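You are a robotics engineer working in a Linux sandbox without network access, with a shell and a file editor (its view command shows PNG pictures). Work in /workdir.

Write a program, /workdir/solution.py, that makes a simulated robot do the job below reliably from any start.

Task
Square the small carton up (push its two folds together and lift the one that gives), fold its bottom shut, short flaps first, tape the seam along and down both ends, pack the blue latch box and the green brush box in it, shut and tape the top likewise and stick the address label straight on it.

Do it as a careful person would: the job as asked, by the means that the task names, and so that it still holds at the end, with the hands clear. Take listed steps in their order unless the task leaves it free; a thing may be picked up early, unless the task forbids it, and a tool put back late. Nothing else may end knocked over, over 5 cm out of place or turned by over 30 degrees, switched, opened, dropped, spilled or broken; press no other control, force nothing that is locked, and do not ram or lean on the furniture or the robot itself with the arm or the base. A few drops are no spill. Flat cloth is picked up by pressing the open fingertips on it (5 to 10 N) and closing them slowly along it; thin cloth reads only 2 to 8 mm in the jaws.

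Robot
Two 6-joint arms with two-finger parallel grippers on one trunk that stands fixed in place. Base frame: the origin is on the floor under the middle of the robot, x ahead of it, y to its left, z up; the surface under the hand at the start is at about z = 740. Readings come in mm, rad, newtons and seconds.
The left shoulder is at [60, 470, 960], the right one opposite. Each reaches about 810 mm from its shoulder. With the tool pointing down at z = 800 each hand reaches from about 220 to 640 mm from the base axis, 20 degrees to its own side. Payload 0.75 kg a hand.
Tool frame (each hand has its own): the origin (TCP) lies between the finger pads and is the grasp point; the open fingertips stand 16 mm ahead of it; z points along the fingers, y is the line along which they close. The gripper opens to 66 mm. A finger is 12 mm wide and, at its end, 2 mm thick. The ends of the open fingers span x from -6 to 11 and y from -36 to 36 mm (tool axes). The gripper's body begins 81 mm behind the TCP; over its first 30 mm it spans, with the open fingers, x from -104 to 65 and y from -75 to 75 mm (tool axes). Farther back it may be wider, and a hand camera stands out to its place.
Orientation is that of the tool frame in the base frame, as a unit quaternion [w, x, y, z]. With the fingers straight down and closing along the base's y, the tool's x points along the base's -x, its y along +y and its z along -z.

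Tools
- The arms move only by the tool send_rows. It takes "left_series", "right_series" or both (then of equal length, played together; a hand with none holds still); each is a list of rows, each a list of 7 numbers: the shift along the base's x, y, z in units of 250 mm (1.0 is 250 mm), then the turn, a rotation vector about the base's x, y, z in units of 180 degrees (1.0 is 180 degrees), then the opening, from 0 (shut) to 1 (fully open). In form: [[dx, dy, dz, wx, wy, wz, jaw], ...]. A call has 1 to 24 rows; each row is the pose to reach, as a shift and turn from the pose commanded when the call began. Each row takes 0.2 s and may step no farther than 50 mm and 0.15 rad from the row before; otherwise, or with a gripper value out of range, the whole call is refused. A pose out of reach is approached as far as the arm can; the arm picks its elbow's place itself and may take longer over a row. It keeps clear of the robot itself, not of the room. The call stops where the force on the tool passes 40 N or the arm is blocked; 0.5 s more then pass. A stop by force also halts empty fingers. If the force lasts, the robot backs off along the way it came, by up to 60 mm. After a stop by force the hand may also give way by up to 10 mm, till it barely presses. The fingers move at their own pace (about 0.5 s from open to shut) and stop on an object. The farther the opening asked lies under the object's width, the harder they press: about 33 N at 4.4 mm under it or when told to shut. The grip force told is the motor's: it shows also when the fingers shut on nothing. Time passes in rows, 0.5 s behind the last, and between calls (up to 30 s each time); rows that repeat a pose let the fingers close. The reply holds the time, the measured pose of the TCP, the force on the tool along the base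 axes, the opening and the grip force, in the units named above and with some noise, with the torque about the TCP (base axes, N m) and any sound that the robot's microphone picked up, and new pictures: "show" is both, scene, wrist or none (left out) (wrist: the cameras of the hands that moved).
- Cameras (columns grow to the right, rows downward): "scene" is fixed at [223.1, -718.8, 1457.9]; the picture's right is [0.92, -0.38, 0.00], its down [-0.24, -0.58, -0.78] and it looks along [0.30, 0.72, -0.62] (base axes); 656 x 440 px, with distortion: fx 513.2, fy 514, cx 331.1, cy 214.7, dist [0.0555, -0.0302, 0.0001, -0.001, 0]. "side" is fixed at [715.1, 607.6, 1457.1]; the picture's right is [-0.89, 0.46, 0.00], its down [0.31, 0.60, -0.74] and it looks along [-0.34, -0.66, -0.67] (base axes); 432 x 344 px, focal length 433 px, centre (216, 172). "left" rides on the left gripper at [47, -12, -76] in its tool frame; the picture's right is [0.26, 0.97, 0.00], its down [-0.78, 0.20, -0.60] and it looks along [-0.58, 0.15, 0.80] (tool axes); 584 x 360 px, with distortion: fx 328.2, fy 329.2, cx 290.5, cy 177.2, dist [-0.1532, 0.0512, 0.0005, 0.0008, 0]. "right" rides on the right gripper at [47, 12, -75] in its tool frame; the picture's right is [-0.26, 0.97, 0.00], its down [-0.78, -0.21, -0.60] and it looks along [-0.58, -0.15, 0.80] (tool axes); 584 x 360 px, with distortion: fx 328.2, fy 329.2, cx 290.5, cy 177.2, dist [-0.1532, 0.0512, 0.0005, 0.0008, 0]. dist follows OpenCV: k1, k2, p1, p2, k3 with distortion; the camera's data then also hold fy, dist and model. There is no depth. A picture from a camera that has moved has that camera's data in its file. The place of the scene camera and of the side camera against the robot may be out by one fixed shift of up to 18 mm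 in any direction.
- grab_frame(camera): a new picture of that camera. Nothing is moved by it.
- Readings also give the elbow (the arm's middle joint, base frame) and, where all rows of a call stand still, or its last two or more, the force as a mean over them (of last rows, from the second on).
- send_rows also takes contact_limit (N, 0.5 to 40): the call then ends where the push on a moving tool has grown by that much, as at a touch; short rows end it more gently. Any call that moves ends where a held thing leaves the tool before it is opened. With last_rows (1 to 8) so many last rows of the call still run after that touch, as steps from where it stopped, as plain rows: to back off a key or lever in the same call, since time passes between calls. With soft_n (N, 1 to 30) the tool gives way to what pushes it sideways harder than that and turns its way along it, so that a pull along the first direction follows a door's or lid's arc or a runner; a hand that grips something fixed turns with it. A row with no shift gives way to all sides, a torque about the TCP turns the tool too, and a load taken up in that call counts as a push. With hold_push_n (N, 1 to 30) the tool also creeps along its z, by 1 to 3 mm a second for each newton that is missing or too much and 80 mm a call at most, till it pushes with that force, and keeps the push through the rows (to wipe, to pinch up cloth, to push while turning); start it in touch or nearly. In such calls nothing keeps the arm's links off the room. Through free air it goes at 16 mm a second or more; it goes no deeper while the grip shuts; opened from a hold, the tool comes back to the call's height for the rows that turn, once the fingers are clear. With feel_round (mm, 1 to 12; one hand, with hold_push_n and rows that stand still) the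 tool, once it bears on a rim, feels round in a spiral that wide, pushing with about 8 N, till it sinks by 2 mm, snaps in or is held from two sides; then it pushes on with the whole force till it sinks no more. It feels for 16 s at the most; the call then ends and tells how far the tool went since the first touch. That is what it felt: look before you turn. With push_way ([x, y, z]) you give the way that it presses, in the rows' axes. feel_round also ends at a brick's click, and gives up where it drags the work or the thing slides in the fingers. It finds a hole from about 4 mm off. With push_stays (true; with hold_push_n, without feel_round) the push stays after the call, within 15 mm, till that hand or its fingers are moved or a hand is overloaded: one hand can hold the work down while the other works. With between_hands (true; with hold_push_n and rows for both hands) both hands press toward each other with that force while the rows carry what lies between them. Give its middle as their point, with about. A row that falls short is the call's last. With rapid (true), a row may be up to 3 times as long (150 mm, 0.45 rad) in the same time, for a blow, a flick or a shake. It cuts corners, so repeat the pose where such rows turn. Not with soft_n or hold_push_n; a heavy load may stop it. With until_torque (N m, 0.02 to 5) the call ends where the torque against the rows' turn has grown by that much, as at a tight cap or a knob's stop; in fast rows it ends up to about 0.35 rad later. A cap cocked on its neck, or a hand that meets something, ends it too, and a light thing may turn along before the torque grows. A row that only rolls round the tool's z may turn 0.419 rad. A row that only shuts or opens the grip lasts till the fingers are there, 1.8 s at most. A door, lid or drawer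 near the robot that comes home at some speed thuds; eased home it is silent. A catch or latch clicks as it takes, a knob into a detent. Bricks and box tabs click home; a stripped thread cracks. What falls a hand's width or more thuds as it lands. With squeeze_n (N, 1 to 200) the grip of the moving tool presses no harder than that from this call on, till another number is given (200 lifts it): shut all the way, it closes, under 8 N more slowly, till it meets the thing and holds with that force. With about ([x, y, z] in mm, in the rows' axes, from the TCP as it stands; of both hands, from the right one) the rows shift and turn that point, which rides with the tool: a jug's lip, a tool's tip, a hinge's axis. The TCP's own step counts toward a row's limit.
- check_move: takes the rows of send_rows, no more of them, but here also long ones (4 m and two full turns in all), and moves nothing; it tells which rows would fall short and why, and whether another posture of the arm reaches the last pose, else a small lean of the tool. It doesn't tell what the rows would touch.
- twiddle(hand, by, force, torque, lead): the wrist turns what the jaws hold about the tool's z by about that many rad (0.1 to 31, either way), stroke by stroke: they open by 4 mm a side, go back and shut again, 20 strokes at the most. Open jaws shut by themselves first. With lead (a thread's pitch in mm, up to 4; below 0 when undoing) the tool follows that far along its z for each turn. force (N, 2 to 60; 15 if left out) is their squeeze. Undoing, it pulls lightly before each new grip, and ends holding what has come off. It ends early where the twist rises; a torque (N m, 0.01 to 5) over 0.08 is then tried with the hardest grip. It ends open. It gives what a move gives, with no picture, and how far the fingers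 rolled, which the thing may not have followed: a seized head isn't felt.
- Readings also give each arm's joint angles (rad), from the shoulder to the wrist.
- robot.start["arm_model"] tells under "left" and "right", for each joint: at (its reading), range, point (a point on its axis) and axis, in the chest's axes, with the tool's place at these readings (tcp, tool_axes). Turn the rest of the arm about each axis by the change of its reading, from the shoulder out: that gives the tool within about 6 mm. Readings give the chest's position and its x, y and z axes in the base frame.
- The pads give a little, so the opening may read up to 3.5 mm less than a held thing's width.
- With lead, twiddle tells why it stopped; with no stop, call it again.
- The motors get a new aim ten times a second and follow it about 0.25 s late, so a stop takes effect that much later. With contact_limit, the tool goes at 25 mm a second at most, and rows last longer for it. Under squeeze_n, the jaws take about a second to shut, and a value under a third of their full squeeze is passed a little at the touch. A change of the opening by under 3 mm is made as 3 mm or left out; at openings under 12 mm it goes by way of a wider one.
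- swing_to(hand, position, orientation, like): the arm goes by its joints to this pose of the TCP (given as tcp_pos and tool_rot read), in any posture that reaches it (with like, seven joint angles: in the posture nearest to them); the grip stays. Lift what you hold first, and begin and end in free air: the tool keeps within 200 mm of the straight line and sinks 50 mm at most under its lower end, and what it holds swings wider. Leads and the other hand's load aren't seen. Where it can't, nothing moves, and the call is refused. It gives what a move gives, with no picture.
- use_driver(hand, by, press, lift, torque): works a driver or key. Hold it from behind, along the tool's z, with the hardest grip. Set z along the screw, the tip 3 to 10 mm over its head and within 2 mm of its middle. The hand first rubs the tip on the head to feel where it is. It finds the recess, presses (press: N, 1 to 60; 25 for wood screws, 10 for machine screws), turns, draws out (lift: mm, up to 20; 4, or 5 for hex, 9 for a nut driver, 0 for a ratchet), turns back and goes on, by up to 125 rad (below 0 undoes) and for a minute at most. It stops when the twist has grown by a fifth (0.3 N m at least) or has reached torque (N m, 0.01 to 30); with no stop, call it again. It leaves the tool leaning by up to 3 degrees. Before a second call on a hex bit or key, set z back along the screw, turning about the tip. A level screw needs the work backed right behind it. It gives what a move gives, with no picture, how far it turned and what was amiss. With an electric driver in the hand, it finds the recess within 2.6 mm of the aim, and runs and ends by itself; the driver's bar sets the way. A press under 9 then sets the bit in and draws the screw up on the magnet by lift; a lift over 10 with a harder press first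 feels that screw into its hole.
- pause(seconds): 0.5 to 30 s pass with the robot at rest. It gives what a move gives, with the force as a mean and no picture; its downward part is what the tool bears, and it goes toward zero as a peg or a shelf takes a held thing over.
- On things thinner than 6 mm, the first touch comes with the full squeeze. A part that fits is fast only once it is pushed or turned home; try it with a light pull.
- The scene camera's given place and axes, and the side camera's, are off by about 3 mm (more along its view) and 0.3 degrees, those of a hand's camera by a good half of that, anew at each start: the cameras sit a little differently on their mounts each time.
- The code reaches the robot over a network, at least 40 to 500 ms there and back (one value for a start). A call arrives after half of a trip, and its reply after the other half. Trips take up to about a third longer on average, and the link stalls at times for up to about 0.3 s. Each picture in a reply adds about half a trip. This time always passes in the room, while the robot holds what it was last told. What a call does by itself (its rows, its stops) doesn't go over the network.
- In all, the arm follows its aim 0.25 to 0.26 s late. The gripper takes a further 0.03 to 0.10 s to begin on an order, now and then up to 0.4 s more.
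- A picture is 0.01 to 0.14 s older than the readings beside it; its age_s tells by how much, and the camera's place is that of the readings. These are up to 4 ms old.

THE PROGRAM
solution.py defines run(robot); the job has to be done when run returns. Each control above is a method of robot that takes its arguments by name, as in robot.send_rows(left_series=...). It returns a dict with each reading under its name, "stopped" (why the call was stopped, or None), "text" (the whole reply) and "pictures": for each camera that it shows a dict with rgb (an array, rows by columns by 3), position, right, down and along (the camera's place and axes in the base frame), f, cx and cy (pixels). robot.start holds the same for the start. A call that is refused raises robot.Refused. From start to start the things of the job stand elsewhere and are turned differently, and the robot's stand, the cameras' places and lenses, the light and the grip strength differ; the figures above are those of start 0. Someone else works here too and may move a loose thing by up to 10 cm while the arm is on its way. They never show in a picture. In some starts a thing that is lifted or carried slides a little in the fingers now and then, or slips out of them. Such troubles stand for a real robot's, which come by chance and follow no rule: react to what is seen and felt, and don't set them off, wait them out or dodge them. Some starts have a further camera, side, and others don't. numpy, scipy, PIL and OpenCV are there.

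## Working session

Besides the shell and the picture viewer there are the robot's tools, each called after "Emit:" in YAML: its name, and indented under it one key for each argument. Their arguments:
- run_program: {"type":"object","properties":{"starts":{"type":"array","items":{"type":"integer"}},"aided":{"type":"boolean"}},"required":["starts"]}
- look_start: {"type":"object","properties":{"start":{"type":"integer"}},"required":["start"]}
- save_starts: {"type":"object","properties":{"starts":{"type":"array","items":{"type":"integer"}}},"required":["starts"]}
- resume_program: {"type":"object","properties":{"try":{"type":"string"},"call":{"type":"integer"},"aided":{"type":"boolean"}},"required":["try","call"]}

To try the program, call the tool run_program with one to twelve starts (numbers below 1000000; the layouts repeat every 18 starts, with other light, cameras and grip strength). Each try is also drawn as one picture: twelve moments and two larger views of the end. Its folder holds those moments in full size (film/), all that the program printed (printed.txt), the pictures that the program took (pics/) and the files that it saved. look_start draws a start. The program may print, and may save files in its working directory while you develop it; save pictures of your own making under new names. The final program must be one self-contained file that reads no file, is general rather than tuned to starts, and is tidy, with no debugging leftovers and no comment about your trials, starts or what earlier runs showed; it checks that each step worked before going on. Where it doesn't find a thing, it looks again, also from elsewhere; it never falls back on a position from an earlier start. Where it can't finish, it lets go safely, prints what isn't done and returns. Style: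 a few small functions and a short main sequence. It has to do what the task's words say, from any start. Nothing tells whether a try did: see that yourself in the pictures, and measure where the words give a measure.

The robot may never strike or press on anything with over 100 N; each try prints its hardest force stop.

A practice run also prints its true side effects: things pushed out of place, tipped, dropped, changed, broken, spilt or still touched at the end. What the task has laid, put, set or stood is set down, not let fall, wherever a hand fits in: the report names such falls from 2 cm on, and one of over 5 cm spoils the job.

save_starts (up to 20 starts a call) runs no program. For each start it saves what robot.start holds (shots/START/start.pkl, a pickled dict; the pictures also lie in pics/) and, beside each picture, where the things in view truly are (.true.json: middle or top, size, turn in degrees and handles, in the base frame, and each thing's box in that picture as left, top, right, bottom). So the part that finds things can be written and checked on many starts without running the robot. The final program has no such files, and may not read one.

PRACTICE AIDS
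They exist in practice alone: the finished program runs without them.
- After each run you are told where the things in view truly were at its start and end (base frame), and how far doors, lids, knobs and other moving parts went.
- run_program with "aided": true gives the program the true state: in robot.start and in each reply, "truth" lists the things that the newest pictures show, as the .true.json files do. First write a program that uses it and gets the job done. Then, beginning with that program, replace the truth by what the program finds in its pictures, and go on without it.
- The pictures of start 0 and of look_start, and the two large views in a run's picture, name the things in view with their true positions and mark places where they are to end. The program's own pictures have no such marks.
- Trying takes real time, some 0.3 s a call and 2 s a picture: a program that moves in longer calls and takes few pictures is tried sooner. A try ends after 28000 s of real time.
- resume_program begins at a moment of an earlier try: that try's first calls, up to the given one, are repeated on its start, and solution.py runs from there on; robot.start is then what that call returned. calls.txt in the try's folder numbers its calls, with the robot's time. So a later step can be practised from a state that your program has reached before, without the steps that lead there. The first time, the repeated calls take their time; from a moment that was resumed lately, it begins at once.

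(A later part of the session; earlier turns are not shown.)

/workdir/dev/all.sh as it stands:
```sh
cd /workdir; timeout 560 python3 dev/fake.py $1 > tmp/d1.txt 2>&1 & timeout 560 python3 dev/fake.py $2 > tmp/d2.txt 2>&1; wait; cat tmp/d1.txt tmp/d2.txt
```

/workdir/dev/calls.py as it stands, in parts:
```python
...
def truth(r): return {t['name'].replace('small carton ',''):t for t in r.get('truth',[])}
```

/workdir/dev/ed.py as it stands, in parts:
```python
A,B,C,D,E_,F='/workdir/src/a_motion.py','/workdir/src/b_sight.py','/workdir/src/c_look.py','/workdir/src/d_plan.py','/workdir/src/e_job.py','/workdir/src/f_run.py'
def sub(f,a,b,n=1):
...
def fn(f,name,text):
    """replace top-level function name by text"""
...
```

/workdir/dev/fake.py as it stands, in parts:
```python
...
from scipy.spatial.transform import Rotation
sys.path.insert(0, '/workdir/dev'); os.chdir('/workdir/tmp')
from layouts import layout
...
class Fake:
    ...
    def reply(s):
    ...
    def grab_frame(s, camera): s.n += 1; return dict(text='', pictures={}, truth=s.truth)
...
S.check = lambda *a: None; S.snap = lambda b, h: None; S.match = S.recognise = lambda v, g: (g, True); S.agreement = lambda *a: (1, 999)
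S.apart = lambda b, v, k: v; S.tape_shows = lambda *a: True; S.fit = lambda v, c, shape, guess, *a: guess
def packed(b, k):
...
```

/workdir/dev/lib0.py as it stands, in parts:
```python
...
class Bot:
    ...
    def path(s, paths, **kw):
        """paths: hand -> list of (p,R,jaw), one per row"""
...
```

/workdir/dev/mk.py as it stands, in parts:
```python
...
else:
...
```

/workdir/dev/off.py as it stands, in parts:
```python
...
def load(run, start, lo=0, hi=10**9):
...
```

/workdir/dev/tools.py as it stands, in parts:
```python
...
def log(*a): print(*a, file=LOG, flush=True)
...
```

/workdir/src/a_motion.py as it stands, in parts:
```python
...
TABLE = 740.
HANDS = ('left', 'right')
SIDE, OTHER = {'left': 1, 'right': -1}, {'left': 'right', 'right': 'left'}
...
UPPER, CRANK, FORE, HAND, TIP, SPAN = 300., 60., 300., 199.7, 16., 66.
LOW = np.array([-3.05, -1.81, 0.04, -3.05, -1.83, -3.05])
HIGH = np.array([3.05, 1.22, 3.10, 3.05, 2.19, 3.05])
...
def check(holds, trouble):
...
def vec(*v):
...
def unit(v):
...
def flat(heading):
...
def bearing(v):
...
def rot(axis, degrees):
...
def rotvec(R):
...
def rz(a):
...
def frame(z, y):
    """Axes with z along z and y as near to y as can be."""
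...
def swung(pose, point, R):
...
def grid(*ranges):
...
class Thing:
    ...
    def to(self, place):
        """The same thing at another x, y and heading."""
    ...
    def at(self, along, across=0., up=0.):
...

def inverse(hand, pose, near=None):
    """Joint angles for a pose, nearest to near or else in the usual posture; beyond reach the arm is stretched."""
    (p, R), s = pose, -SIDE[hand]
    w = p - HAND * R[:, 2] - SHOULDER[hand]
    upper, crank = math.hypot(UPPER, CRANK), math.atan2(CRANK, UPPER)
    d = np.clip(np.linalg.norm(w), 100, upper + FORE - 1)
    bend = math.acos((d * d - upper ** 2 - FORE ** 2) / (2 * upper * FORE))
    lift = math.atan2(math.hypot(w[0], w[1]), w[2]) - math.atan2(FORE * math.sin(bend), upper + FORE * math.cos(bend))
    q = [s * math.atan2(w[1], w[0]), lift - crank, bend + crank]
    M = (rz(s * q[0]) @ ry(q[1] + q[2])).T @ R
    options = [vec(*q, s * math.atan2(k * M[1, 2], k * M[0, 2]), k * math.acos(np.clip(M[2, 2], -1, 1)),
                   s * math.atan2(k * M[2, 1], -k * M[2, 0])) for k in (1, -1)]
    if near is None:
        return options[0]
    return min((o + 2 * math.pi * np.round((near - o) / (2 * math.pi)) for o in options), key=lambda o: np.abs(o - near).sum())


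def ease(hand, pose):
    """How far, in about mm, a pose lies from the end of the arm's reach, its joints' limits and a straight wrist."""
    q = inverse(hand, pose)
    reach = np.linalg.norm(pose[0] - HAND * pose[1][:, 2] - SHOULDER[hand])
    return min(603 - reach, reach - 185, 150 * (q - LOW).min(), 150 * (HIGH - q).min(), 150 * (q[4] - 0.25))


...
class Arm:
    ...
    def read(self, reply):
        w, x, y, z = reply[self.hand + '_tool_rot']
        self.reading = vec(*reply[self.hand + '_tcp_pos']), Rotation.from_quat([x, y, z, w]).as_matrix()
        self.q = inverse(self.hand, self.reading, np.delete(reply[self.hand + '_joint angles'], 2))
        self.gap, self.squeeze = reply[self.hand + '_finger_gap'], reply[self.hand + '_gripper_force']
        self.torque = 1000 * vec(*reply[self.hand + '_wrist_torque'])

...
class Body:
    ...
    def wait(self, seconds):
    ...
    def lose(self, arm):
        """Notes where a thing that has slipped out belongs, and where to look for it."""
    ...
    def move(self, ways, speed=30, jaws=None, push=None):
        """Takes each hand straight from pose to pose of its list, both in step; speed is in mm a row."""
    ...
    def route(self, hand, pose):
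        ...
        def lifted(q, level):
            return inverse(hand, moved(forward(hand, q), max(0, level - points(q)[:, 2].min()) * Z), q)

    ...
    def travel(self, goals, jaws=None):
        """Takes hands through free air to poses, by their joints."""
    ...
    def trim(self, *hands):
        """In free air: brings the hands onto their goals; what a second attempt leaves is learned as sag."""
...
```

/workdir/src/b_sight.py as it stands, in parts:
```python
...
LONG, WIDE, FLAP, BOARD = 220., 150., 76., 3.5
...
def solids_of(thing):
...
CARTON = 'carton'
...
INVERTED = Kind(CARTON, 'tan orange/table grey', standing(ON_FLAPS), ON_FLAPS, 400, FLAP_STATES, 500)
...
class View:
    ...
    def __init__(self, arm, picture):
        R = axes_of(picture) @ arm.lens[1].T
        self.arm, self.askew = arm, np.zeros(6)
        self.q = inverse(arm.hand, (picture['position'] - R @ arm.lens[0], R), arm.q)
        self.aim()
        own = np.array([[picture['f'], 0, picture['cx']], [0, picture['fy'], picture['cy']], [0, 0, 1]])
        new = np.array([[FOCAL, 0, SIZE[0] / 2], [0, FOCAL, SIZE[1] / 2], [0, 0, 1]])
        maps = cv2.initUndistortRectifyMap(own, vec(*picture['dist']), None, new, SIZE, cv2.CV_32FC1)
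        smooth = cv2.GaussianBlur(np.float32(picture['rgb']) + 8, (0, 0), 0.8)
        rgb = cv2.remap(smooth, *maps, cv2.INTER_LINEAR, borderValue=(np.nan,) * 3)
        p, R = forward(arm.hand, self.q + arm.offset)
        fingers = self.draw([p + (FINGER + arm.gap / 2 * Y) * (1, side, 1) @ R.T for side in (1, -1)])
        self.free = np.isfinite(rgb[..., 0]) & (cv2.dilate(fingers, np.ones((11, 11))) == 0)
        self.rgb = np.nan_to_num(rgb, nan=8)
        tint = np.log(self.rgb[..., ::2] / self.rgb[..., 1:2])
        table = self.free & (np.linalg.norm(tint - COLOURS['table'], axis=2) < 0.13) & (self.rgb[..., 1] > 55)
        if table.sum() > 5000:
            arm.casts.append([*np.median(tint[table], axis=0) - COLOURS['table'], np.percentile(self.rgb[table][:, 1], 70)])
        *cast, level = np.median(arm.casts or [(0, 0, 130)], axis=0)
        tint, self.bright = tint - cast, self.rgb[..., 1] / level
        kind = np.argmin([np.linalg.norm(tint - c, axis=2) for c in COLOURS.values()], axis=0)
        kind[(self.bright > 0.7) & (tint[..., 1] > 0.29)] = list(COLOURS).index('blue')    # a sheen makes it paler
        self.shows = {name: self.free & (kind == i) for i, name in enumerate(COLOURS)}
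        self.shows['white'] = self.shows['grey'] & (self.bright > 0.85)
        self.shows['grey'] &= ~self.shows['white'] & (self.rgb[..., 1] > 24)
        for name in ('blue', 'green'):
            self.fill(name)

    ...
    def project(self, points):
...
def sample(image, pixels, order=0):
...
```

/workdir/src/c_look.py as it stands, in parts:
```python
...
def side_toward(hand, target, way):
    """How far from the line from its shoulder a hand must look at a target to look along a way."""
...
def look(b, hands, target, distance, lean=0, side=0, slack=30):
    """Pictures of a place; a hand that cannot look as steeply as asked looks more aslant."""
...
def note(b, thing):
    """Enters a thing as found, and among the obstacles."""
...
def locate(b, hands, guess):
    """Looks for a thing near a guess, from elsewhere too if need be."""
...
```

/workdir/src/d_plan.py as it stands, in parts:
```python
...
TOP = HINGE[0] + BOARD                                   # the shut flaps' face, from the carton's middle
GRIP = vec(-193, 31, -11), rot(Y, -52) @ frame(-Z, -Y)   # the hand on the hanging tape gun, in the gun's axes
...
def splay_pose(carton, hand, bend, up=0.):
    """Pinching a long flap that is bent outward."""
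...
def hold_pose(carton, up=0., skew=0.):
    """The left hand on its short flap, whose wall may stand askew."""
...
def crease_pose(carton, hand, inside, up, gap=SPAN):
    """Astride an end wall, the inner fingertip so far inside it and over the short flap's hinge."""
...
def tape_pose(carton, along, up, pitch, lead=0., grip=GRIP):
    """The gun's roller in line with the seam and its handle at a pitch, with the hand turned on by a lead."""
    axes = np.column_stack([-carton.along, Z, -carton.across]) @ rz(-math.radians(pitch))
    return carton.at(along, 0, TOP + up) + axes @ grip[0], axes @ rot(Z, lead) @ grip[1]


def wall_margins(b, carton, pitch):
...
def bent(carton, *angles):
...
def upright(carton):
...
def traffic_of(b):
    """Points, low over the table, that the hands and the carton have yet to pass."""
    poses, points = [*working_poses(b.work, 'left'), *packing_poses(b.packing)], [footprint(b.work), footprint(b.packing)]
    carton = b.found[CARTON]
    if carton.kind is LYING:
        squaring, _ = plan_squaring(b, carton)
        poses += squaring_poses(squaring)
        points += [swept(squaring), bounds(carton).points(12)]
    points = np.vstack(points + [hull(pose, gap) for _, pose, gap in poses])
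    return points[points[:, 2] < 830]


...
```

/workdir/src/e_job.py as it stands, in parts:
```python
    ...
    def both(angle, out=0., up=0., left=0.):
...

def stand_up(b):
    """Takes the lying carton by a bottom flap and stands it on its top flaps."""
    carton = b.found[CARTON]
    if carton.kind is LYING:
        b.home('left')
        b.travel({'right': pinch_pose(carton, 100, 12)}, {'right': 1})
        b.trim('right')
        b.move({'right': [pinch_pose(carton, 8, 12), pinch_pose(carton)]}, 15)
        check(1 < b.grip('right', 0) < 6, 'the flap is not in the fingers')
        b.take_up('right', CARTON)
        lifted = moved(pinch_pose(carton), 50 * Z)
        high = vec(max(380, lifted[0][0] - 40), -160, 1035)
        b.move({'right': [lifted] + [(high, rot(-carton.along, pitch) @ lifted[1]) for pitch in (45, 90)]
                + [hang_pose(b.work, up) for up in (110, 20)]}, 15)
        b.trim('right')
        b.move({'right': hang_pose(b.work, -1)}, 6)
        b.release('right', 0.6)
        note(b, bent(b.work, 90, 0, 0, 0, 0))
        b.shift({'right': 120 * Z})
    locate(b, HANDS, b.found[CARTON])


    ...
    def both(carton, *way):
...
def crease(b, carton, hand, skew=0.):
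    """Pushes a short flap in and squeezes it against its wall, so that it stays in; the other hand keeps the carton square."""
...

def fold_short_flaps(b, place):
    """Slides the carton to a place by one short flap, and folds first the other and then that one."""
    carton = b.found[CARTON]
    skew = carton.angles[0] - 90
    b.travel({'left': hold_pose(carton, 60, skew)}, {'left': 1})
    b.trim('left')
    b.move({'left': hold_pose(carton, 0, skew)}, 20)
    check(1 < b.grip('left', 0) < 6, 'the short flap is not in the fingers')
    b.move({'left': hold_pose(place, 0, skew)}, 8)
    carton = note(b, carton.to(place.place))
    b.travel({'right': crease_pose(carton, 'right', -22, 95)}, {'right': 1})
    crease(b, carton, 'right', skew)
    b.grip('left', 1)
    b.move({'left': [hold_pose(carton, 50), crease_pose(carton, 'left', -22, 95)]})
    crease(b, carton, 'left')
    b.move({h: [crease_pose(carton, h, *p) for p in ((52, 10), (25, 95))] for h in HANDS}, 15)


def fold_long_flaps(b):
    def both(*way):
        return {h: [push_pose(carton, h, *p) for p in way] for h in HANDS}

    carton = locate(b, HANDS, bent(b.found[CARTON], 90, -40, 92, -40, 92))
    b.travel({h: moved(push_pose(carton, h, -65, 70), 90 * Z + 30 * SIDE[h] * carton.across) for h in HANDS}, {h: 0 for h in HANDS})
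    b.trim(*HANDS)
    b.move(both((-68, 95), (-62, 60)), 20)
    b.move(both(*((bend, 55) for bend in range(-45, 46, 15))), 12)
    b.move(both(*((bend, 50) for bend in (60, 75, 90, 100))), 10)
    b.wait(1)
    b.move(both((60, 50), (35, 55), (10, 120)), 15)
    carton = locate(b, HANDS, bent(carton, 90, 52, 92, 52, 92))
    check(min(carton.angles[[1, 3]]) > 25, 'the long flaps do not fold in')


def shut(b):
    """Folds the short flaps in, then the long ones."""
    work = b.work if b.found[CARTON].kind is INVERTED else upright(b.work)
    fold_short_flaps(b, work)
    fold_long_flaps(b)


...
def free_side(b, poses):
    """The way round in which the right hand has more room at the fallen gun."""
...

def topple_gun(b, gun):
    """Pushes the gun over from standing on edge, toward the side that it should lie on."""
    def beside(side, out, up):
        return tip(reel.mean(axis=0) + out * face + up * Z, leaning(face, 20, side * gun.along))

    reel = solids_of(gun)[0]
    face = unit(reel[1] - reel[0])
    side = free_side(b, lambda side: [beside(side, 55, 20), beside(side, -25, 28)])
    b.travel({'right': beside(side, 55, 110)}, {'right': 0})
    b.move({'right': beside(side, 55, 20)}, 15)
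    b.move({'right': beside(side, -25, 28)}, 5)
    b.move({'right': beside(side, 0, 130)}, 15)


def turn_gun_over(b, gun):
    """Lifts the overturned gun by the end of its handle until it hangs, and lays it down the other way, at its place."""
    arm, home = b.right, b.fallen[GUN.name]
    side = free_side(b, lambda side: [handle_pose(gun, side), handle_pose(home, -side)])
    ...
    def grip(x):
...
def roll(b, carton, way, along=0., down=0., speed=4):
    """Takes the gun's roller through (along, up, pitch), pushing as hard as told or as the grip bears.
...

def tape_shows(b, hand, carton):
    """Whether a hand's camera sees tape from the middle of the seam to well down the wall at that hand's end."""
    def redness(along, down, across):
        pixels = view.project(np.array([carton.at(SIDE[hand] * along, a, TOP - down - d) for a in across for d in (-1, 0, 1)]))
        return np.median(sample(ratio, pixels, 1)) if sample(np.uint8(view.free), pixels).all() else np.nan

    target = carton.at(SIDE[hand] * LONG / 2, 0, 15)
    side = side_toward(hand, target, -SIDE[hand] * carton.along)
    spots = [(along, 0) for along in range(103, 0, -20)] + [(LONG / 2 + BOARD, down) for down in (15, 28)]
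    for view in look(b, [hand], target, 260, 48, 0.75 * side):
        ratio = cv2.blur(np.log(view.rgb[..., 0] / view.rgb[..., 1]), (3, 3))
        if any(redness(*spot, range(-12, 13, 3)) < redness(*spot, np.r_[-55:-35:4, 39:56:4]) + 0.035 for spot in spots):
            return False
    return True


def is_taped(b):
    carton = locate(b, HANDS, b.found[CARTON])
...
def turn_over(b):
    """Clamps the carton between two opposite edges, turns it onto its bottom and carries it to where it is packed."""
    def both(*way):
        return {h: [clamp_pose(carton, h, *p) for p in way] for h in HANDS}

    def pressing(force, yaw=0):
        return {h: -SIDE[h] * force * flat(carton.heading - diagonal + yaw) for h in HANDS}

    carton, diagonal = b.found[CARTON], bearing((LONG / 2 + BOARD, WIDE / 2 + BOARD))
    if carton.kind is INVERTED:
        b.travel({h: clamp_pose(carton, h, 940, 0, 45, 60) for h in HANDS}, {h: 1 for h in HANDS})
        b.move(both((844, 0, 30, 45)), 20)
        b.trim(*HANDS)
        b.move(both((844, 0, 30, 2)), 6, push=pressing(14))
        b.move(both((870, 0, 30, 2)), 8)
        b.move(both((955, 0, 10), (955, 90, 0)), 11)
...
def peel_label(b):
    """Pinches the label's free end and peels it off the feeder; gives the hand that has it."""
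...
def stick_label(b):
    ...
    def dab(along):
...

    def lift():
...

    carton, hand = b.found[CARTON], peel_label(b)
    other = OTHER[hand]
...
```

```bash
cd /workdir; python3 - <<'E'
import sys; sys.path.insert(0,'/workdir/dev')
from ed import *
sub(A,'''def inverse(hand, pose, near=None):
    """Joint angles for a pose, nearest to near or else in the usual posture; beyond reach the arm is stretched."""''','''def inverse(hand, pose, near=None, reach=REACH):
    """Joint angles for a pose, nearest to near or else in the usual posture; the wrist stays within a reach of the shoulder."""''')
sub(A,"100, upper + FORE - 1)","100, reach)")
sub(A,"LOW = np.array(","REACH = 603.                             # any farther, and the elbow may snap through\nLOW = np.array(")
sub(A,"min(603 - reach,","min(REACH - reach,")
sub(A,"np.delete(reply[self.hand + '_joint angles'], 2))","np.delete(reply[self.hand + '_joint angles'], 2), REACH + 2)")
sub(A,".min()) * Z), q)",".min()) * Z), q, REACH - 15)")
sub(B,"R), arm.q)","R), arm.q, REACH + 2)")
sub(D,'''    """The gun's roller in line with the seam and its handle at a pitch, with the hand turned on by a lead."""
    axes = np.column_stack([-carton.along, Z, -carton.across]) @ rz(-math.radians(pitch))
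    return carton.at(along, 0, TOP + up) + axes @ grip[0], axes @ rot(Z, lead) @ grip[1]''','''    """The gun's roller in line with the seam and its handle at a pitch, with the hand turned on by a lead.
    As the gun comes down it is turned a little toward the side where the hand backs it."""
    axes = np.column_stack([-carton.along, Z, -carton.across]) @ rz(-math.radians(pitch))
    backing = rot(Y, 2.5 * max(0, flat(pitch)[0]))
    return carton.at(along, 0, TOP + up) + axes @ grip[0], axes @ backing @ rot(Z, lead) @ grip[1]''')
fn(E_,'tape_shows','''
def tape_shows(b, hand, carton):
    """Whether a hand's camera sees tape, redder or glossier than card, from the seam's middle to well down that hand's end."""
    def tone(along, down, across):
        points = [carton.at(SIDE[hand] * along, across + a, TOP - down - d) for a, d in grid(range(-8, 9, 4), (-1, 0, 1))]
        pixels = view.project(np.array(points))
        return np.median(sample(tones, pixels, 1)) if sample(np.uint8(view.free), pixels).all() else np.nan

    target = carton.at(SIDE[hand] * LONG / 2, 0, 15)
    side = side_toward(hand, target, -SIDE[hand] * carton.along)
    spots = [(along, 0) for along in range(103, 0, -20)] + [(LONG / 2 + BOARD, down) for down in (15, 28)]
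    for view in look(b, [hand], target, 260, 48, 0.75 * side):
        tones = cv2.blur(np.log(view.rgb) @ (1.25, -1, 0), (3, 3))
        if any(tone(*spot, 0) < (tone(*spot, -45) + tone(*spot, 45)) / 2 + 0.042 for spot in spots):
            return False
    return True
''')
fn(E_,'topple_gun','''
def topple_gun(b, gun):
    """Pinches the roll of the gun that stands on edge, and tips it over toward the side that it should lie on."""
    def pinching(side, angle=0., up=0.):
        return swung((reel.mean(axis=0) + (40 + up) * Z, frame(-Z, side * face)), foot, rot(np.cross(face, Z), angle))

    reel = solids_of(gun)[0]
    face, foot = unit(reel[1] - reel[0]), vec(*reel[::2, :2].mean(axis=0), TABLE)
    side = free_side(b, lambda side: [pinching(side), pinching(side, 36)])
    b.travel({'right': pinching(side, 0, 70)}, {'right': 1})
    b.trim('right')
    b.move({'right': pinching(side)}, 10)
    check(b.grip('right', 44 / SPAN) > 40, 'the roll of tape is not in the fingers')
    b.move({'right': [pinching(side, angle) for angle in (12, 24, 36)]}, 8)
    b.grip('right', 1)
    b.move({'right': pinching(side, 36, 90)}, 10)
''')
sub(E_,"check(b.grip('right', 44 / SPAN) > 40, 'the roll of tape is not in the fingers')","check(b.grip('right', 0) > 40, 'the roll of tape is not in the fingers')")
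sub(E_,'''def stand_up(b):
    """Takes the lying carton by a bottom flap and stands it on its top flaps."""
    carton = b.found[CARTON]
''','''def carton_of(b):
    """The carton; after a failure it is looked for anew."""
    return locate(b, HANDS, b.found[CARTON]) if b.tries else b.found[CARTON]


def stand_up(b):
    """Takes the lying carton by a bottom flap and stands it on its top flaps."""
    carton = carton_of(b)
''')
sub(E_,'''    carton = b.found[CARTON]
    b.travel({h: splay_pose(carton, h, 0, 52) for h in HANDS}, {h: 0.9 for h in HANDS})
    b.trim(*HANDS)
    b.move(both(carton, (0, 0)), 15)
    b.move(both(carton, (0, 0), (0, 0), (0, 0)), jaws={h: 0 for h in HANDS})
    check(all(1 < arm.gap < 6 for arm in b.arm.values()), 'the long flaps are not in the fingers')
    b.move(both(carton, (0, 8)), 12)
''','''    carton = carton_of(b)
    bend = -carton.angles[[1, 3]].mean()
    b.travel({h: splay_pose(carton, h, bend, 52) for h in HANDS}, {h: 0.9 for h in HANDS})
    b.trim(*HANDS)
    b.move(both(carton, (bend, 0)), 15)
    b.move(both(carton, *3 * [(bend, 0)]), jaws={h: 0 for h in HANDS})
    check(all(1 < arm.gap < 6 for arm in b.arm.values()), 'the long flaps are not in the fingers')
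    b.move(both(carton, (0, 0), (0, 8)), 12)
''')
sub(E_,'''def fold_short_flaps(b, place):
    """Slides the carton to a place by one short flap, and folds first the other and then that one."""
    carton = b.found[CARTON]
    skew = carton.angles[0] - 90
    b.travel({'left': hold_pose(carton, 60, skew)}, {'left': 1})
    b.trim('left')
    b.move({'left': hold_pose(carton, 0, skew)}, 20)
    check(1 < b.grip('left', 0) < 6, 'the short flap is not in the fingers')
    b.move({'left': hold_pose(place, 0, skew)}, 8)
    carton = note(b, carton.to(place.place))
    b.travel({'right': crease_pose(carton, 'right', -22, 95)}, {'right': 1})
    crease(b, carton, 'right', skew)
    b.grip('left', 1)
    b.move({'left': [hold_pose(carton, 50), crease_pose(carton, 'left', -22, 95)]})
    crease(b, carton, 'left')
''','''def fold_short_flaps(b, carton, place):
    """Slides the carton to a place by one short flap, if that still stands, and folds first the other and then that one."""
    skew = carton.angles[0] - 90
    b.travel({'left': hold_pose(carton, 60, skew)}, {'left': 1})
    if carton.angles[4] < 25:
        b.trim('left')
        b.move({'left': hold_pose(carton, 0, skew)}, 20)
        check(1 < b.grip('left', 0) < 6, 'the short flap is not in the fingers')
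        b.move({'left': hold_pose(place, 0, skew)}, 8)
        carton = note(b, carton.to(place.place))
    b.travel({'right': crease_pose(carton, 'right', -22, 95)}, {'right': 1})
    crease(b, carton, 'right', skew)
    b.grip('left', 1)
    b.move({'left': [hold_pose(carton, 50), crease_pose(carton, 'left', -22, 95)]})
    crease(b, carton, 'left')
''')
sub(E_,'''    carton = locate(b, HANDS, bent(b.found[CARTON], 90, -40, 92, -40, 92))
''','''    carton = locate(b, HANDS, bent(b.found[CARTON], 90, -40, 92, -40, 92))
    check(min(carton.angles[[2, 4]]) > 70, 'a short flap has sprung up')
''')
sub(E_,'''    work = b.work if b.found[CARTON].kind is INVERTED else upright(b.work)
    fold_short_flaps(b, work)
    fold_long_flaps(b)''','''    carton = carton_of(b)
    if min(carton.angles[[2, 4]]) < 70:
        fold_short_flaps(b, carton, b.work if carton.kind is INVERTED else upright(b.work))
    fold_long_flaps(b)''')
sub(E_,"    carton, diagonal = b.found[CARTON], bearing(","    carton, diagonal = carton_of(b), bearing(")
sub(E_,"    carton, hand = b.found[CARTON], peel_label(b)","    carton, hand = carton_of(b), peel_label(b)")
E
grep -h -B3 "t splay" runs/05[4-7]_start*/log.txt | grep "SEE carton" | sed 's/.*-> //' | cut -c1-70 | awk -F'[][]' '{split($4,a," "); print a[2], a[4], "|", a[3], a[5]}' | sort -n | sed -n '1,3p;$p'; grep -n "def scene" -A25 dev/fake.py | head -60
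```

```text
-1.5 -1.4 | -0.3 1.7
-1. -1.8 | -0.2 2.
-1. -1.9 | -0.4 2.7
5.4 2.6 | 3.3 4.6
```

```bash
cd /workdir; python3 - <<'E'
import pickle, numpy as np
for s in range(18):
    r=pickle.load(open('shots/%d/start.pkl'%s,'rb')); print(s, np.round(np.r_[r['left_tcp_pos'],r['right_tcp_pos']]).astype(int).tolist(), end='; ')
E
cat > dev/x_drop.py <<'E'
_hold_gun = hold_gun
def hold_gun(b, grip):
    _hold_gun(b, grip)
    if grip is not GRIP and not DRY: log('   GAUGE tcp', grip[0], 'rot', -np.degrees(rotvec(grip[1] @ GRIP[1].T)))
IDS = {'gauge': [[361, 210, 975, 335, -114, 1002]], 'lift': [[378, 178, 983, 383, -168, 984]], 'wall': [[350, 49, 976, 437, -327, 1015]], 'back': [[353, 30, 1009, 387, -302, 1024]]}
WHEN = [None]
def dropit(b):
    WHEN[0] = None; b.grip('right', 1); b.wait(1.5); b.robot.grab_frame(camera='scene'); t = b.robot.truth['yellow tape gun']; log('DROPPED', t['centre'], t['yaw'], t['tilt']); b.lose(b.right)
_gauge, _start, _put = gauge_gun, start_tape, put_back
def gauge_gun(b, carton):
    if WHEN[0] == 'lift': dropit(b)
    _gauge(b, carton)
    if WHEN[0] == 'gauge': dropit(b)
def start_tape(b, carton, skew):
    if WHEN[0] == 'wall': roll(b, carton, [(-150, -55, 110)], speed=15); dropit(b)
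    _start(b, carton, skew)
def put_back(b, hand):
    if WHEN[0] == 'back' and hand == 'right': b.travel({hand: tape_pose(b.found[CARTON], -260, 20, 100)}); dropit(b)
    _put(b, hand)
_begin = begin
def begin(robot):
    me = np.r_[robot.start['left_tcp_pos'], robot.start['right_tcp_pos']]
    for w, ps in IDS.items():
        if any(np.abs(me - p).max() < 1.6 for p in ps) and not DRY: WHEN[0] = w
    return _begin(robot)
E
X=dev/x_drop.py python3 dev/mk.py 15 4; bash dev/all.sh 0,4 2,7 | cut -c1-220 | tail -40; timeout 300 python3 tmp/dg.py | grep "^E" | cut -c1-200
```

```text
0 [394, 274, 1073, 287, -38, 1037]; 1 [379, 176, 1002, 267, -112, 1078]; 2 [352, 39, 1030, 319, -355, 1068]; 3 [313, 166, 1069, 330, -130, 997]; 4 [345, 76, 990, 429, -252, 1009]; 5 [376, 182, 1013, 335, -112, 987]; 6 [328, 135, 1051, 323, -145, 1058]; 7 [290, 0, 1039, 414, -366, 1036]; 8 [356, 221, 1028, 336, -112, 1015]; 9 [341, 96, 984, 381, -257, 1053]; 10 [287, 42, 1051, 449, -305, 1000]; 11 [383, 168, 986, 325, -140, 1042]; 12 [280, 76, 1073, 310, -171, 1077]; 13 [381, 171, 974, 332, -123, 1025]; 14 [286, 51, 1079, 483, -351, 985]; 15 [423, 310, 991, 285, -54, 1074]; 16 [341, 93, 1037, 360, -214, 1055]; 17 [373, 188, 1001, 319, -155, 1043]; 0 1210 s, 415 calls W [ 370. -105.  137.] P [350. -35.] 8:turn_over1803:r tape gun=1 14:peel_label1834:l feeder=2
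4 1175 s, 403 calls W [ 390. -105.  137.] P [390.  -5.] 2:raise_fold1389:l feeder=3 2:raise_fold1389:ltable=1 2:raise_fold1391:ltable=1 14:peel_label1834:l feeder=4
2 1207 s, 409 calls W [360. -95. 137.] P [330.  25.] 3:stand_up1450:rplinth=2 14:peel_label1834:r feeder=8 14:stick_label1872:lreach=2
7 1172 s, 402 calls W [ 330. -145.  144.] P [310. -75.] 2:raise_fold1389:l feeder=6 2:raise_fold1391:l feeder=7 2:raise_fold1393:l feeder=5 3:stand_up1450:rplinth=4 3:stand_up1451:rplinth=4 3:stand_up1455:rplinth=1 5:fol
E0 {}
E60 {'topple_gun1576:rreach': 2, 'topple_gun1576:rq2': 0, 'topple_gun1577:rreach': 2, 'topple_gun1578:rreach': 2}
E120 {'topple_gun1578:rreach': 2, 'topple_gun1578:rq5': 1}
E180 {}
E240 {'topple_gun1576:rq6': 1, 'topple_gun1577:rq6': 1, 'topple_gun1578:rq6': 1}
E300 {}
```

Emit:
run_program:
  starts: [73,75,76,79,84,85,86,87,88,89,90,91]
  aided: true

```text
start 73: the program ran to its end; ended at 1129 s after 366 calls; force stops 0; side effects: none; picture: runs/058_start73/film.png
truly, at the start (base frame, mm): small carton middle [438.0, -84.0, 742.0], turned -119.0 degrees; blue latch box middle [360.0, 152.0, 760.0], turned 55.0 degrees; small carton inside top [399.0, -62.0, 818.0], turned -119.0 degrees; green brush box middle [539.0, 93.0, 756.0], turned 82.0 degrees; address label middle [484.0, 229.0, 815.0], turned -72.0 degrees; label feeder middle [509.0, 237.0, 777.0], turned -72.0 degrees; small carton back bottom flap middle [288.0, -172.0, 751.0], turned to 0.0 degrees (shut 90.0, open 0.0); small carton front bottom flap middle [361.0, -41.0, 742.0], turned to 0.0 degrees (shut 90.0, open 0.0); small carton back wall middle [366.0, -215.0, 751.0], turned to 178.0 degrees (shut 90.0, open 0.0); small carton left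 bottom flap middle [381.0, -12.0, 748.0], turned to 0.0 degrees (shut 90.0, open 0.0); small carton right bottom flap middle [275.0, -205.0, 744.0], turned to -0.0 degrees (shut 90.0, open 0.0); small carton left wall middle [455.0, -53.0, 748.0], turned to 2.0 degrees (shut 90.0, open 0.0); small carton right wall middle [349.0, -246.0, 744.0], turned to 2.0 degrees (shut 90.0, open 0.0); small carton back top flap middle [444.0, -258.0, 751.0], turned to 0.0 degrees (shut 90.0, open 0.0); small carton front top flap middle [516.0, -127.0, 742.0], turned to 0.0 degrees (shut 90.0, open 0.0); small carton left top flap middle [530.0, -94.0, 748.0], turned to 0.0 degrees (shut 90.0, open 0.0)
truly, at the end (base frame, mm): small carton middle [427.0, -50.0, 866.0], turned 135.0 degrees; blue latch box middle [321.0, 227.0, 760.0], turned 60.0 degrees; small carton inside top [373.0, -105.0, 911.0], turned 135.0 degrees; green brush box middle [635.0, 282.0, 756.0], turned 30.0 degrees; address label middle [484.0, 229.0, 815.0], turned -72.0 degrees; small carton back bottom flap middle [335.0, -135.0, 942.0], turned to 49.3 degrees (shut 90.0, open 0.0); small carton back wall middle [315.0, -156.0, 866.0], turned to 92.1 degrees (shut 90.0, open 0.0); small carton left bottom flap middle [424.0, -154.0, 910.0], turned to 94.9 degrees (shut 90.0, open 0.0); small carton left wall middle [450.0, -182.0, 866.0], turned to 87.9 degrees (shut 90.0, open 0.0); small carton back top flap middle [315.0, -155.0, 778.0], turned to 1.1 degrees (shut 90.0, open 0.0); small carton front bottom flap middle [407.0, -70.0, 943.0], turned to 47.3 degrees (shut 90.0, open 0.0); small carton left top flap middle [450.0, -182.0, 782.0], turned to 0.0 degrees (shut 90.0, open 0.0); label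 feeder middle [509.0, 237.0, 777.0], turned -72.0 degrees; small carton right bottom flap middle [318.0, -52.0, 911.0], turned to 92.9 degrees (shut 90.0, open 0.0); small carton right wall middle [291.0, -24.0, 866.0], turned to 87.9 degrees (shut 90.0, open 0.0); small carton front top flap middle [427.0, -50.0, 778.0], turned to 0.2 degrees (shut 90.0, open 0.0)
truly, parts that move: small carton back bottom flap turns from 90 (shut) to 0 (open) degrees: 0 at the start, -68.4 to 90 on the way, 49.3 at the end; small carton front bottom flap turns from 90 (shut) to 0 (open) degrees: 0 at the start, -66 to 86.4 on the way, 47.3 at the end; small carton back wall turns from 90 (shut) to 0 (open) degrees: 178 at the start, 45 to 178 on the way, 92.1 at the end; small carton left bottom flap turns from 90 (shut) to 0 (open) degrees: 0 at the start, 0 to 162.4 on the way, 94.9 at the end; small carton right bottom flap turns from 90 (shut) to 0 (open) degrees: -0 at the start, -4.7 to 158.5 on the way, 92.9 at the end; small carton left wall turns from 90 (shut) to 0 (open) degrees: 2 at the start, 2 to 135 on the way, 87.9 at the end; small carton right wall turns from 90 (shut) to 0 (open) degrees: 2 at the start, 2 to 135 on the way, 87.9 at the end; small carton back top flap turns from 90 (shut) to 0 (open) degrees: 0 at the start, -2.4 to 1.3 on the way, 1.1 at the end
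solution.py:1940: UserWarning: Optimal rotation is not uniquely or poorly defined for the given sets of vectors.
  R = Rotation.align_vectors(P - P.mean(0), A - A.mean(0))[0].as_matrix()

start 75: the program ran to its end; ended at 1611 s after 625 calls; force stops 0; side effects: none; picture: runs/058_start75/film.png
truly, at the start (base frame, mm): small carton middle [392.0, -154.0, 742.0], turned -72.0 degrees; blue latch box middle [308.0, 186.0, 760.0], turned 28.0 degrees; small carton inside top [350.0, -168.0, 818.0], turned -72.0 degrees; green brush box middle [289.0, 360.0, 756.0], turned -15.0 degrees; address label middle [469.0, 244.0, 815.0], turned -83.0 degrees; small carton left wall middle [381.0, -121.0, 748.0], turned to 2.0 degrees (shut 90.0, open 0.0); label feeder middle [495.0, 247.0, 777.0], turned -83.0 degrees; small carton left bottom flap middle [301.0, -147.0, 748.0], turned to 0.0 degrees (shut 90.0, open 0.0); small carton front bottom flap middle [308.0, -182.0, 742.0], turned to 0.0 degrees (shut 90.0, open 0.0); small carton left top flap middle [462.0, -94.0, 748.0], turned to 0.0 degrees (shut 90.0, open 0.0); small carton front top flap middle [477.0, -126.0, 742.0], turned to 0.0 degrees (shut 90.0, open 0.0); small carton back wall middle [440.0, -296.0, 751.0], turned to 178.0 degrees (shut 90.0, open 0.0); small carton back bottom flap middle [355.0, -324.0, 751.0], turned to 0.0 degrees (shut 90.0, open 0.0); small carton back top flap middle [524.0, -268.0, 751.0], turned to 0.0 degrees (shut 90.0, open 0.0); small carton right wall middle [451.0, -330.0, 744.0], turned to 2.0 degrees (shut 90.0, open 0.0); small carton right bottom flap middle [370.0, -356.0, 744.0], turned to -0.0 degrees (shut 90.0, open 0.0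)
truly, at the end (base frame, mm): small carton middle [313.0, -157.0, 793.0], turned 133.0 degrees; blue latch box middle [391.0, -79.0, 767.0], turned 43.0 degrees; small carton inside top [368.0, -105.0, 748.0], turned 133.0 degrees; green brush box middle [341.0, -127.0, 763.0], turned 43.0 degrees; address label middle [391.0, -77.0, 846.0], turned -136.0 degrees; small carton front top flap middle [340.0, -131.0, 843.0], turned to 90.2 degrees (shut 90.0, open 0.0); small carton left top flap middle [416.0, -158.0, 835.0], turned to 95.9 degrees (shut 90.0, open 0.0); small carton left wall middle [443.0, -184.0, 792.0], turned to 87.8 degrees (shut 90.0, open 0.0); label feeder middle [495.0, 246.0, 777.0], turned -83.0 degrees; yellow tape gun middle [467.0, -500.0, 769.0], turned 3.0 degrees; small carton back top flap middle [393.0, -74.0, 843.0], turned to 90.4 degrees (shut 90.0, open 0.0); small carton left bottom flap middle [416.0, -157.0, 746.0], turned to 89.7 degrees (shut 90.0, open 0.0); small carton front bottom flap middle [340.0, -131.0, 742.0], turned to 89.9 degrees (shut 90.0, open 0.0); small carton right top flap middle [317.0, -48.0, 837.0], turned to 94.0 degrees (shut 90.0, open 0.0); small carton back wall middle [421.0, -48.0, 792.0], turned to 92.2 degrees (shut 90.0, open 0.0); small carton back bottom flap middle [393.0, -74.0, 742.0], turned to 89.9 degrees (shut 90.0, open 0.0)
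truly, parts that move: small carton left wall turns from 90 (shut) to 0 (open) degrees: 2 at the start, 2 to 135 on the way, 87.8 at the end; small carton left bottom flap turns from 90 (shut) to 0 (open) degrees: 0 at the start, 0 to 165.2 on the way, 89.7 at the end; small carton front bottom flap turns from 90 (shut) to 0 (open) degrees: 0 at the start, -66.4 to 90.5 on the way, 89.9 at the end; small carton left top flap turns from 90 (shut) to 0 (open) degrees: 0 at the start, 0 to 165.3 on the way, 95.9 at the end; small carton front top flap turns from 90 (shut) to 0 (open) degrees: 0 at the start, -68 to 90.5 on the way, 90.2 at the end; small carton back wall turns from 90 (shut) to 0 (open) degrees: 178 at the start, 45 to 178 on the way, 92.2 at the end; small carton back bottom flap turns from 90 (shut) to 0 (open) degrees: 0 at the start, -68.2 to 90.4 on the way, 89.9 at the end; small carton back top flap turns from 90 (shut) to 0 (open) degrees: 0 at the start, -67.1 to 90.5 on the way, 90.4 at the end

start 76: the program ran to its end; ended at 975 s after 358 calls; force stops 0; side effects: none; picture: runs/058_start76/film.png
truly, at the start (base frame, mm): blue latch box middle [407.0, -3.0, 760.0], turned 99.0 degrees; small carton inside top [512.0, -216.0, 818.0], turned -115.0 degrees; green brush box middle [372.0, 112.0, 756.0], turned 62.0 degrees; address label middle [562.0, 137.0, 815.0], turned -95.0 degrees; small carton back bottom flap middle [409.0, -334.0, 751.0], turned to 0.0 degrees (shut 90.0, open 0.0); small carton back wall middle [490.0, -371.0, 751.0], turned to 178.0 degrees (shut 90.0, open 0.0); small carton right bottom flap middle [398.0, -367.0, 744.0], turned to -0.0 degrees (shut 90.0, open 0.0); small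 carton right wall middle [475.0, -403.0, 744.0], turned to 2.0 degrees (shut 90.0, open 0.0); small carton front bottom flap middle [472.0, -198.0, 742.0], turned to 0.0 degrees (shut 90.0, open 0.0); small carton back top flap middle [570.0, -408.0, 751.0], turned to 0.0 degrees (shut 90.0, open 0.0); small carton right top flap middle [552.0, -439.0, 744.0], turned to -0.0 degrees (shut 90.0, open 0.0); small carton left bottom flap middle [490.0, -167.0, 748.0], turned to 0.0 degrees (shut 90.0, open 0.0); small carton left wall middle [567.0, -203.0, 748.0], turned to 2.0 degrees (shut 90.0, open 0.0); label feeder middle [588.0, 135.0, 777.0], turned -95.0 degrees; small carton front top flap middle [633.0, -272.0, 742.0], turned to 0.0 degrees (shut 90.0, open 0.0); small carton left top flap middle [644.0, -239.0, 748.0], turned to 0.0 degrees (shut 90.0, open 0.0)
truly, at the end (base frame, mm): small carton middle [442.0, -36.0, 866.0], turned 136.0 degrees; blue latch box middle [504.0, 242.0, 760.0], turned 90.0 degrees; small carton inside top [389.0, -91.0, 911.0], turned 136.0 degrees; green brush box middle [384.0, 227.0, 756.0], turned 60.0 degrees; address label middle [562.0, 137.0, 815.0], turned -95.0 degrees; small carton back bottom flap middle [352.0, -121.0, 940.0], turned to 53.0 degrees (shut 90.0, open 0.0); small carton back wall middle [331.0, -143.0, 866.0], turned to 92.3 degrees (shut 90.0, open 0.0); small carton left bottom flap middle [441.0, -140.0, 910.0], turned to 94.3 degrees (shut 90.0, open 0.0); small carton left wall middle [467.0, -167.0, 866.0], turned to 87.7 degrees (shut 90.0, open 0.0); small carton back top flap middle [331.0, -142.0, 778.0], turned to 1.0 degrees (shut 90.0, open 0.0); small carton front bottom flap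 middle [421.0, -58.0, 940.0], turned to 52.9 degrees (shut 90.0, open 0.0); small carton right bottom flap middle [333.0, -39.0, 911.0], turned to 92.7 degrees (shut 90.0, open 0.0); small carton left top flap middle [467.0, -167.0, 782.0], turned to -0.0 degrees (shut 90.0, open 0.0); small carton right wall middle [306.0, -12.0, 866.0], turned to 87.7 degrees (shut 90.0, open 0.0); yellow tape gun middle [646.0, -380.0, 789.0], turned 139.0 degrees; small carton right top flap middle [306.0, -11.0, 782.0], turned to -0.0 degrees (shut 90.0, open 0.0)
truly, parts that move: small carton back bottom flap turns from 90 (shut) to 0 (open) degrees: 0 at the start, -67.7 to 90.4 on the way, 53 at the end; small carton back wall turns from 90 (shut) to 0 (open) degrees: 178 at the start, 45 to 178 on the way, 92.3 at the end; small carton right bottom flap turns from 90 (shut) to 0 (open) degrees: -0 at the start, -4.1 to 160.1 on the way, 92.7 at the end; small carton right wall turns from 90 (shut) to 0 (open) degrees: 2 at the start, 2 to 135 on the way, 87.7 at the end; small carton front bottom flap turns from 90 (shut) to 0 (open) degrees: 0 at the start, -66.1 to 90.4 on the way, 52.9 at the end; small carton back top flap turns from 90 (shut) to 0 (open) degrees: 0 at the start, -0.9 to 3.5 on the way, 1 at the end; small carton right top flap turns from 90 (shut) to 0 (open) degrees: -0 at the start, -0 to -0 on the way, -0 at the end; small carton left bottom flap turns from 90 (shut) to 0 (open) degrees: 0 at the start, 0 to 162.4 on the way, 94.3 at the end

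start 79: the program ran to its end; ended at 1996 s after 682 calls; force stops 0; side effects: none; picture: runs/058_start79/film.png
truly, at the start (base frame, mm): small carton middle [344.0, -228.0, 742.0], turned -85.0 degrees; blue latch box middle [321.0, -30.0, 760.0], turned 138.0 degrees; small carton inside top [300.0, -232.0, 818.0], turned -85.0 degrees; green brush box middle [317.0, 107.0, 756.0], turned 147.0 degrees; address label middle [446.0, 72.0, 815.0], turned -103.0 degrees; label feeder middle [472.0, 67.0, 777.0], turned -103.0 degrees; small carton back wall middle [356.0, -377.0, 751.0], turned to 178.0 degrees (shut 90.0, open 0.0); small carton back top flap middle [445.0, -370.0, 751.0], turned to 0.0 degrees (shut 90.0, open 0.0); small carton front top flap middle [433.0, -221.0, 742.0], turned to 0.0 degrees (shut 90.0, open 0.0); small carton left wall middle [341.0, -193.0, 748.0], turned to 2.0 degrees (shut 90.0, open 0.0); small carton left top flap middle [426.0, -186.0, 748.0], turned to 0.0 degrees (shut 90.0, open 0.0); small carton right wall middle [359.0, -413.0, 744.0], turned to 2.0 degrees (shut 90.0, open 0.0); small carton back bottom flap middle [268.0, -385.0, 751.0], turned to 0.0 degrees (shut 90.0, open 0.0); small carton front bottom flap middle [256.0, -235.0, 742.0], turned to 0.0 degrees (shut 90.0, open 0.0); small carton left bottom flap middle [257.0, -200.0, 748.0], turned to 0.0 degrees (shut 90.0, open 0.0); small carton right bottom flap middle [274.0, -419.0, 744.0], turned to -0.0 degrees (shut 90.0, open 0.0)
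truly, at the end (base frame, mm): small carton middle [287.0, -192.0, 793.0], turned 141.0 degrees; blue latch box middle [349.0, -101.0, 767.0], turned -129.0 degrees; small carton inside top [334.0, -132.0, 748.0], turned 141.0 degrees; green brush box middle [306.0, -157.0, 763.0], turned -129.0 degrees; address label middle [357.0, -105.0, 845.0], turned -128.0 degrees; small carton front top flap middle [310.0, -162.0, 843.0], turned to 90.2 degrees (shut 90.0, open 0.0); small carton left top flap middle [390.0, -178.0, 835.0], turned to 95.6 degrees (shut 90.0, open 0.0); small carton left wall middle [420.0, -200.0, 792.0], turned to 88.0 degrees (shut 90.0, open 0.0); small carton back top flap middle [355.0, -99.0, 843.0], turned to 90.4 degrees (shut 90.0, open 0.0); small carton right top flap middle [276.0, -84.0, 836.0], turned to 94.2 degrees (shut 90.0, open 0.0); small carton left bottom flap middle [389.0, -178.0, 746.0], turned to 89.7 degrees (shut 90.0, open 0.0); small carton front bottom flap middle [310.0, -162.0, 742.0], turned to 89.9 degrees (shut 90.0, open 0.0); yellow tape gun middle [427.0, -583.0, 769.0], turned 21.0 degrees; small carton back wall middle [378.0, -69.0, 792.0], turned to 92.0 degrees (shut 90.0, open 0.0); small carton right wall middle [245.0, -61.0, 792.0], turned to 88.0 degrees (shut 90.0, open 0.0); small carton back bottom flap middle [355.0, -99.0, 742.0], turned to 89.9 degrees (shut 90.0, open 0.0)
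truly, parts that move: small carton back wall turns from 90 (shut) to 0 (open) degrees: 178 at the start, 45 to 178 on the way, 92 at the end; small carton back top flap turns from 90 (shut) to 0 (open) degrees: 0 at the start, -67.6 to 90.5 on the way, 90.4 at the end; small carton front top flap turns from 90 (shut) to 0 (open) degrees: 0 at the start, -69.1 to 90.5 on the way, 90.2 at the end; small carton left wall turns from 90 (shut) to 0 (open) degrees: 2 at the start, 2 to 135 on the way, 88 at the end; small carton left top flap turns from 90 (shut) to 0 (open) degrees: 0 at the start, 0 to 164.5 on the way, 95.6 at the end; small carton right wall turns from 90 (shut) to 0 (open) degrees: 2 at the start, 2 to 135 on the way, 88 at the end; small carton back bottom flap turns from 90 (shut) to 0 (open) degrees: 0 at the start, -68.5 to 90.4 on the way, 89.9 at the end; small carton front bottom flap turns from 90 (shut) to 0 (open) degrees: 0 at the start, -66.2 to 90.6 on the way, 89.9 at the end
solution.py:1940: UserWarning: Optimal rotation is not uniquely or poorly defined for the given sets of vectors.
  R = Rotation.align_vectors(P - P.mean(0), A - A.mean(0))[0].as_matrix()

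start 84: the program ran to its end; ended at 912 s after 319 calls; force stops 3, the hardest at 41 N; side effects: none; picture: runs/058_start84/film.png
truly, at the start (base frame, mm): small carton middle [417.0, -164.0, 742.0], turned -89.0 degrees; blue latch box middle [308.0, 44.0, 760.0], turned 72.0 degrees; small carton inside top [373.0, -166.0, 818.0], turned -89.0 degrees; green brush box middle [350.0, 192.0, 756.0], turned -92.0 degrees; address label middle [544.0, 39.0, 815.0], turned -84.0 degrees; small carton back wall middle [421.0, -314.0, 751.0], turned to 178.0 degrees (shut 90.0, open 0.0); small carton left wall middle [417.0, -129.0, 748.0], turned to 2.0 degrees (shut 90.0, open 0.0); small carton back top flap middle [510.0, -312.0, 751.0], turned to 0.0 degrees (shut 90.0, open 0.0); small carton front top flap middle [506.0, -162.0, 742.0], turned to 0.0 degrees (shut 90.0, open 0.0); small carton left top flap middle [501.0, -127.0, 748.0], turned to 0.0 degrees (shut 90.0, open 0.0); small carton right wall middle [422.0, -350.0, 744.0], turned to 2.0 degrees (shut 90.0, open 0.0); small carton back bottom flap middle [332.0, -317.0, 751.0], turned to 0.0 degrees (shut 90.0, open 0.0); small carton front bottom flap middle [329.0, -167.0, 742.0], turned to 0.0 degrees (shut 90.0, open 0.0); small carton left bottom flap middle [332.0, -131.0, 748.0], turned to 0.0 degrees (shut 90.0, open 0.0); small carton right top flap middle [507.0, -347.0, 744.0], turned to -0.0 degrees (shut 90.0, open 0.0); small carton right bottom flap middle [337.0, -352.0, 744.0], turned to -0.0 degrees (shut 90.0, open 0.0)
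truly, at the end (base frame, mm): small carton middle [363.0, -84.0, 742.0], turned -89.0 degrees; blue latch box middle [458.0, 194.0, 760.0], turned 91.0 degrees; small carton inside top [319.0, -85.0, 818.0], turned -89.0 degrees; green brush box middle [351.0, 252.0, 756.0], turned -89.0 degrees; address label middle [549.0, 36.0, 815.0], turned -82.0 degrees; small carton right bottom flap middle [282.0, -270.0, 744.0], turned to 0.0 degrees (shut 90.0, open 0.0); small carton right wall middle [367.0, -269.0, 744.0], turned to 2.0 degrees (shut 90.0, open 0.0); small carton back bottom flap middle [278.0, -235.0, 751.0], turned to 0.0 degrees (shut 90.0, open 0.0); small carton back wall middle [366.0, -233.0, 751.0], turned to 178.0 degrees (shut 90.0, open 0.0); small carton right top flap middle [452.0, -267.0, 744.0], turned to 0.1 degrees (shut 90.0, open 0.0); small carton back top flap middle [455.0, -231.0, 751.0], turned to 0.0 degrees (shut 90.0, open 0.0); yellow tape gun middle [415.0, -555.0, 769.0], turned 10.0 degrees; small carton front bottom flap middle [274.0, -86.0, 742.0], turned to 0.1 degrees (shut 90.0, open 0.0); small carton left bottom flap middle [277.0, -50.0, 748.0], turned to 0.0 degrees (shut 90.0, open 0.0); small carton front top flap middle [452.0, -82.0, 742.0], turned to 1.1 degrees (shut 90.0, open 0.0); small carton left wall middle [362.0, -49.0, 748.0], turned to 2.0 degrees (shut 90.0, open 0.0)
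truly, parts that move: small carton back wall turns from 90 (shut) to 0 (open) degrees: 178 at the start, 178 to 178 on the way, 178 at the end; small carton left wall turns from 90 (shut) to 0 (open) degrees: 2 at the start, 2 to 2 on the way, 2 at the end; small carton back top flap turns from 90 (shut) to 0 (open) degrees: 0 at the start, 0 to 0 on the way, 0 at the end; small carton front top flap turns from 90 (shut) to 0 (open) degrees: 0 at the start, 0 to 1.4 on the way, 1.1 at the end; small carton left top flap turns from 90 (shut) to 0 (open) degrees: 0 at the start, -1.8 to 0 on the way, -0.7 at the end; small carton right wall turns from 90 (shut) to 0 (open) degrees: 2 at the start, 2 to 2 on the way, 2 at the end; small carton back bottom flap turns from 90 (shut) to 0 (open) degrees: 0 at the start, 0 to 0 on the way, 0 at the end; small carton front bottom flap turns from 90 (shut) to 0 (open) degrees: 0 at the start, 0 to 0.1 on the way, 0.1 at the end

start 85: the program ran to its end; ended at 525 s after 189 calls; force stops 0; side effects: latch box was dropped, not set down; blue latch box was let fall 5 cm into its place; picture: runs/058_start85/film.png
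truly, at the start (base frame, mm): small carton middle [445.0, -55.0, 742.0], turned -90.0 degrees; blue latch box middle [562.0, 100.0, 760.0], turned -76.0 degrees; small carton inside top [400.0, -55.0, 818.0], turned -90.0 degrees; green brush box middle [321.0, 248.0, 756.0], turned -106.0 degrees; address label middle [550.0, 220.0, 815.0], turned -90.0 degrees; small carton left bottom flap middle [360.0, -20.0, 748.0], turned to 0.0 degrees (shut 90.0, open 0.0); small carton front bottom flap middle [356.0, -55.0, 742.0], turned to 0.0 degrees (shut 90.0, open 0.0); small carton back bottom flap middle [356.0, -205.0, 751.0], turned to 0.0 degrees (shut 90.0, open 0.0); small carton left wall middle [445.0, -20.0, 748.0], turned to 2.0 degrees (shut 90.0, open 0.0); small carton right bottom flap middle [360.0, -240.0, 744.0], turned to -0.0 degrees (shut 90.0, open 0.0); small carton back wall middle [445.0, -205.0, 751.0], turned to 178.0 degrees (shut 90.0, open 0.0); label feeder middle [576.0, 220.0, 777.0], turned -90.0 degrees; small carton right wall middle [445.0, -240.0, 744.0], turned to 2.0 degrees (shut 90.0, open 0.0); small carton left top flap middle [530.0, -20.0, 748.0], turned to 0.0 degrees (shut 90.0, open 0.0); small carton front top flap middle [534.0, -55.0, 742.0], turned to 0.0 degrees (shut 90.0, open 0.0); small carton back top flap middle [534.0, -205.0, 751.0], turned to 0.0 degrees (shut 90.0, open 0.0)
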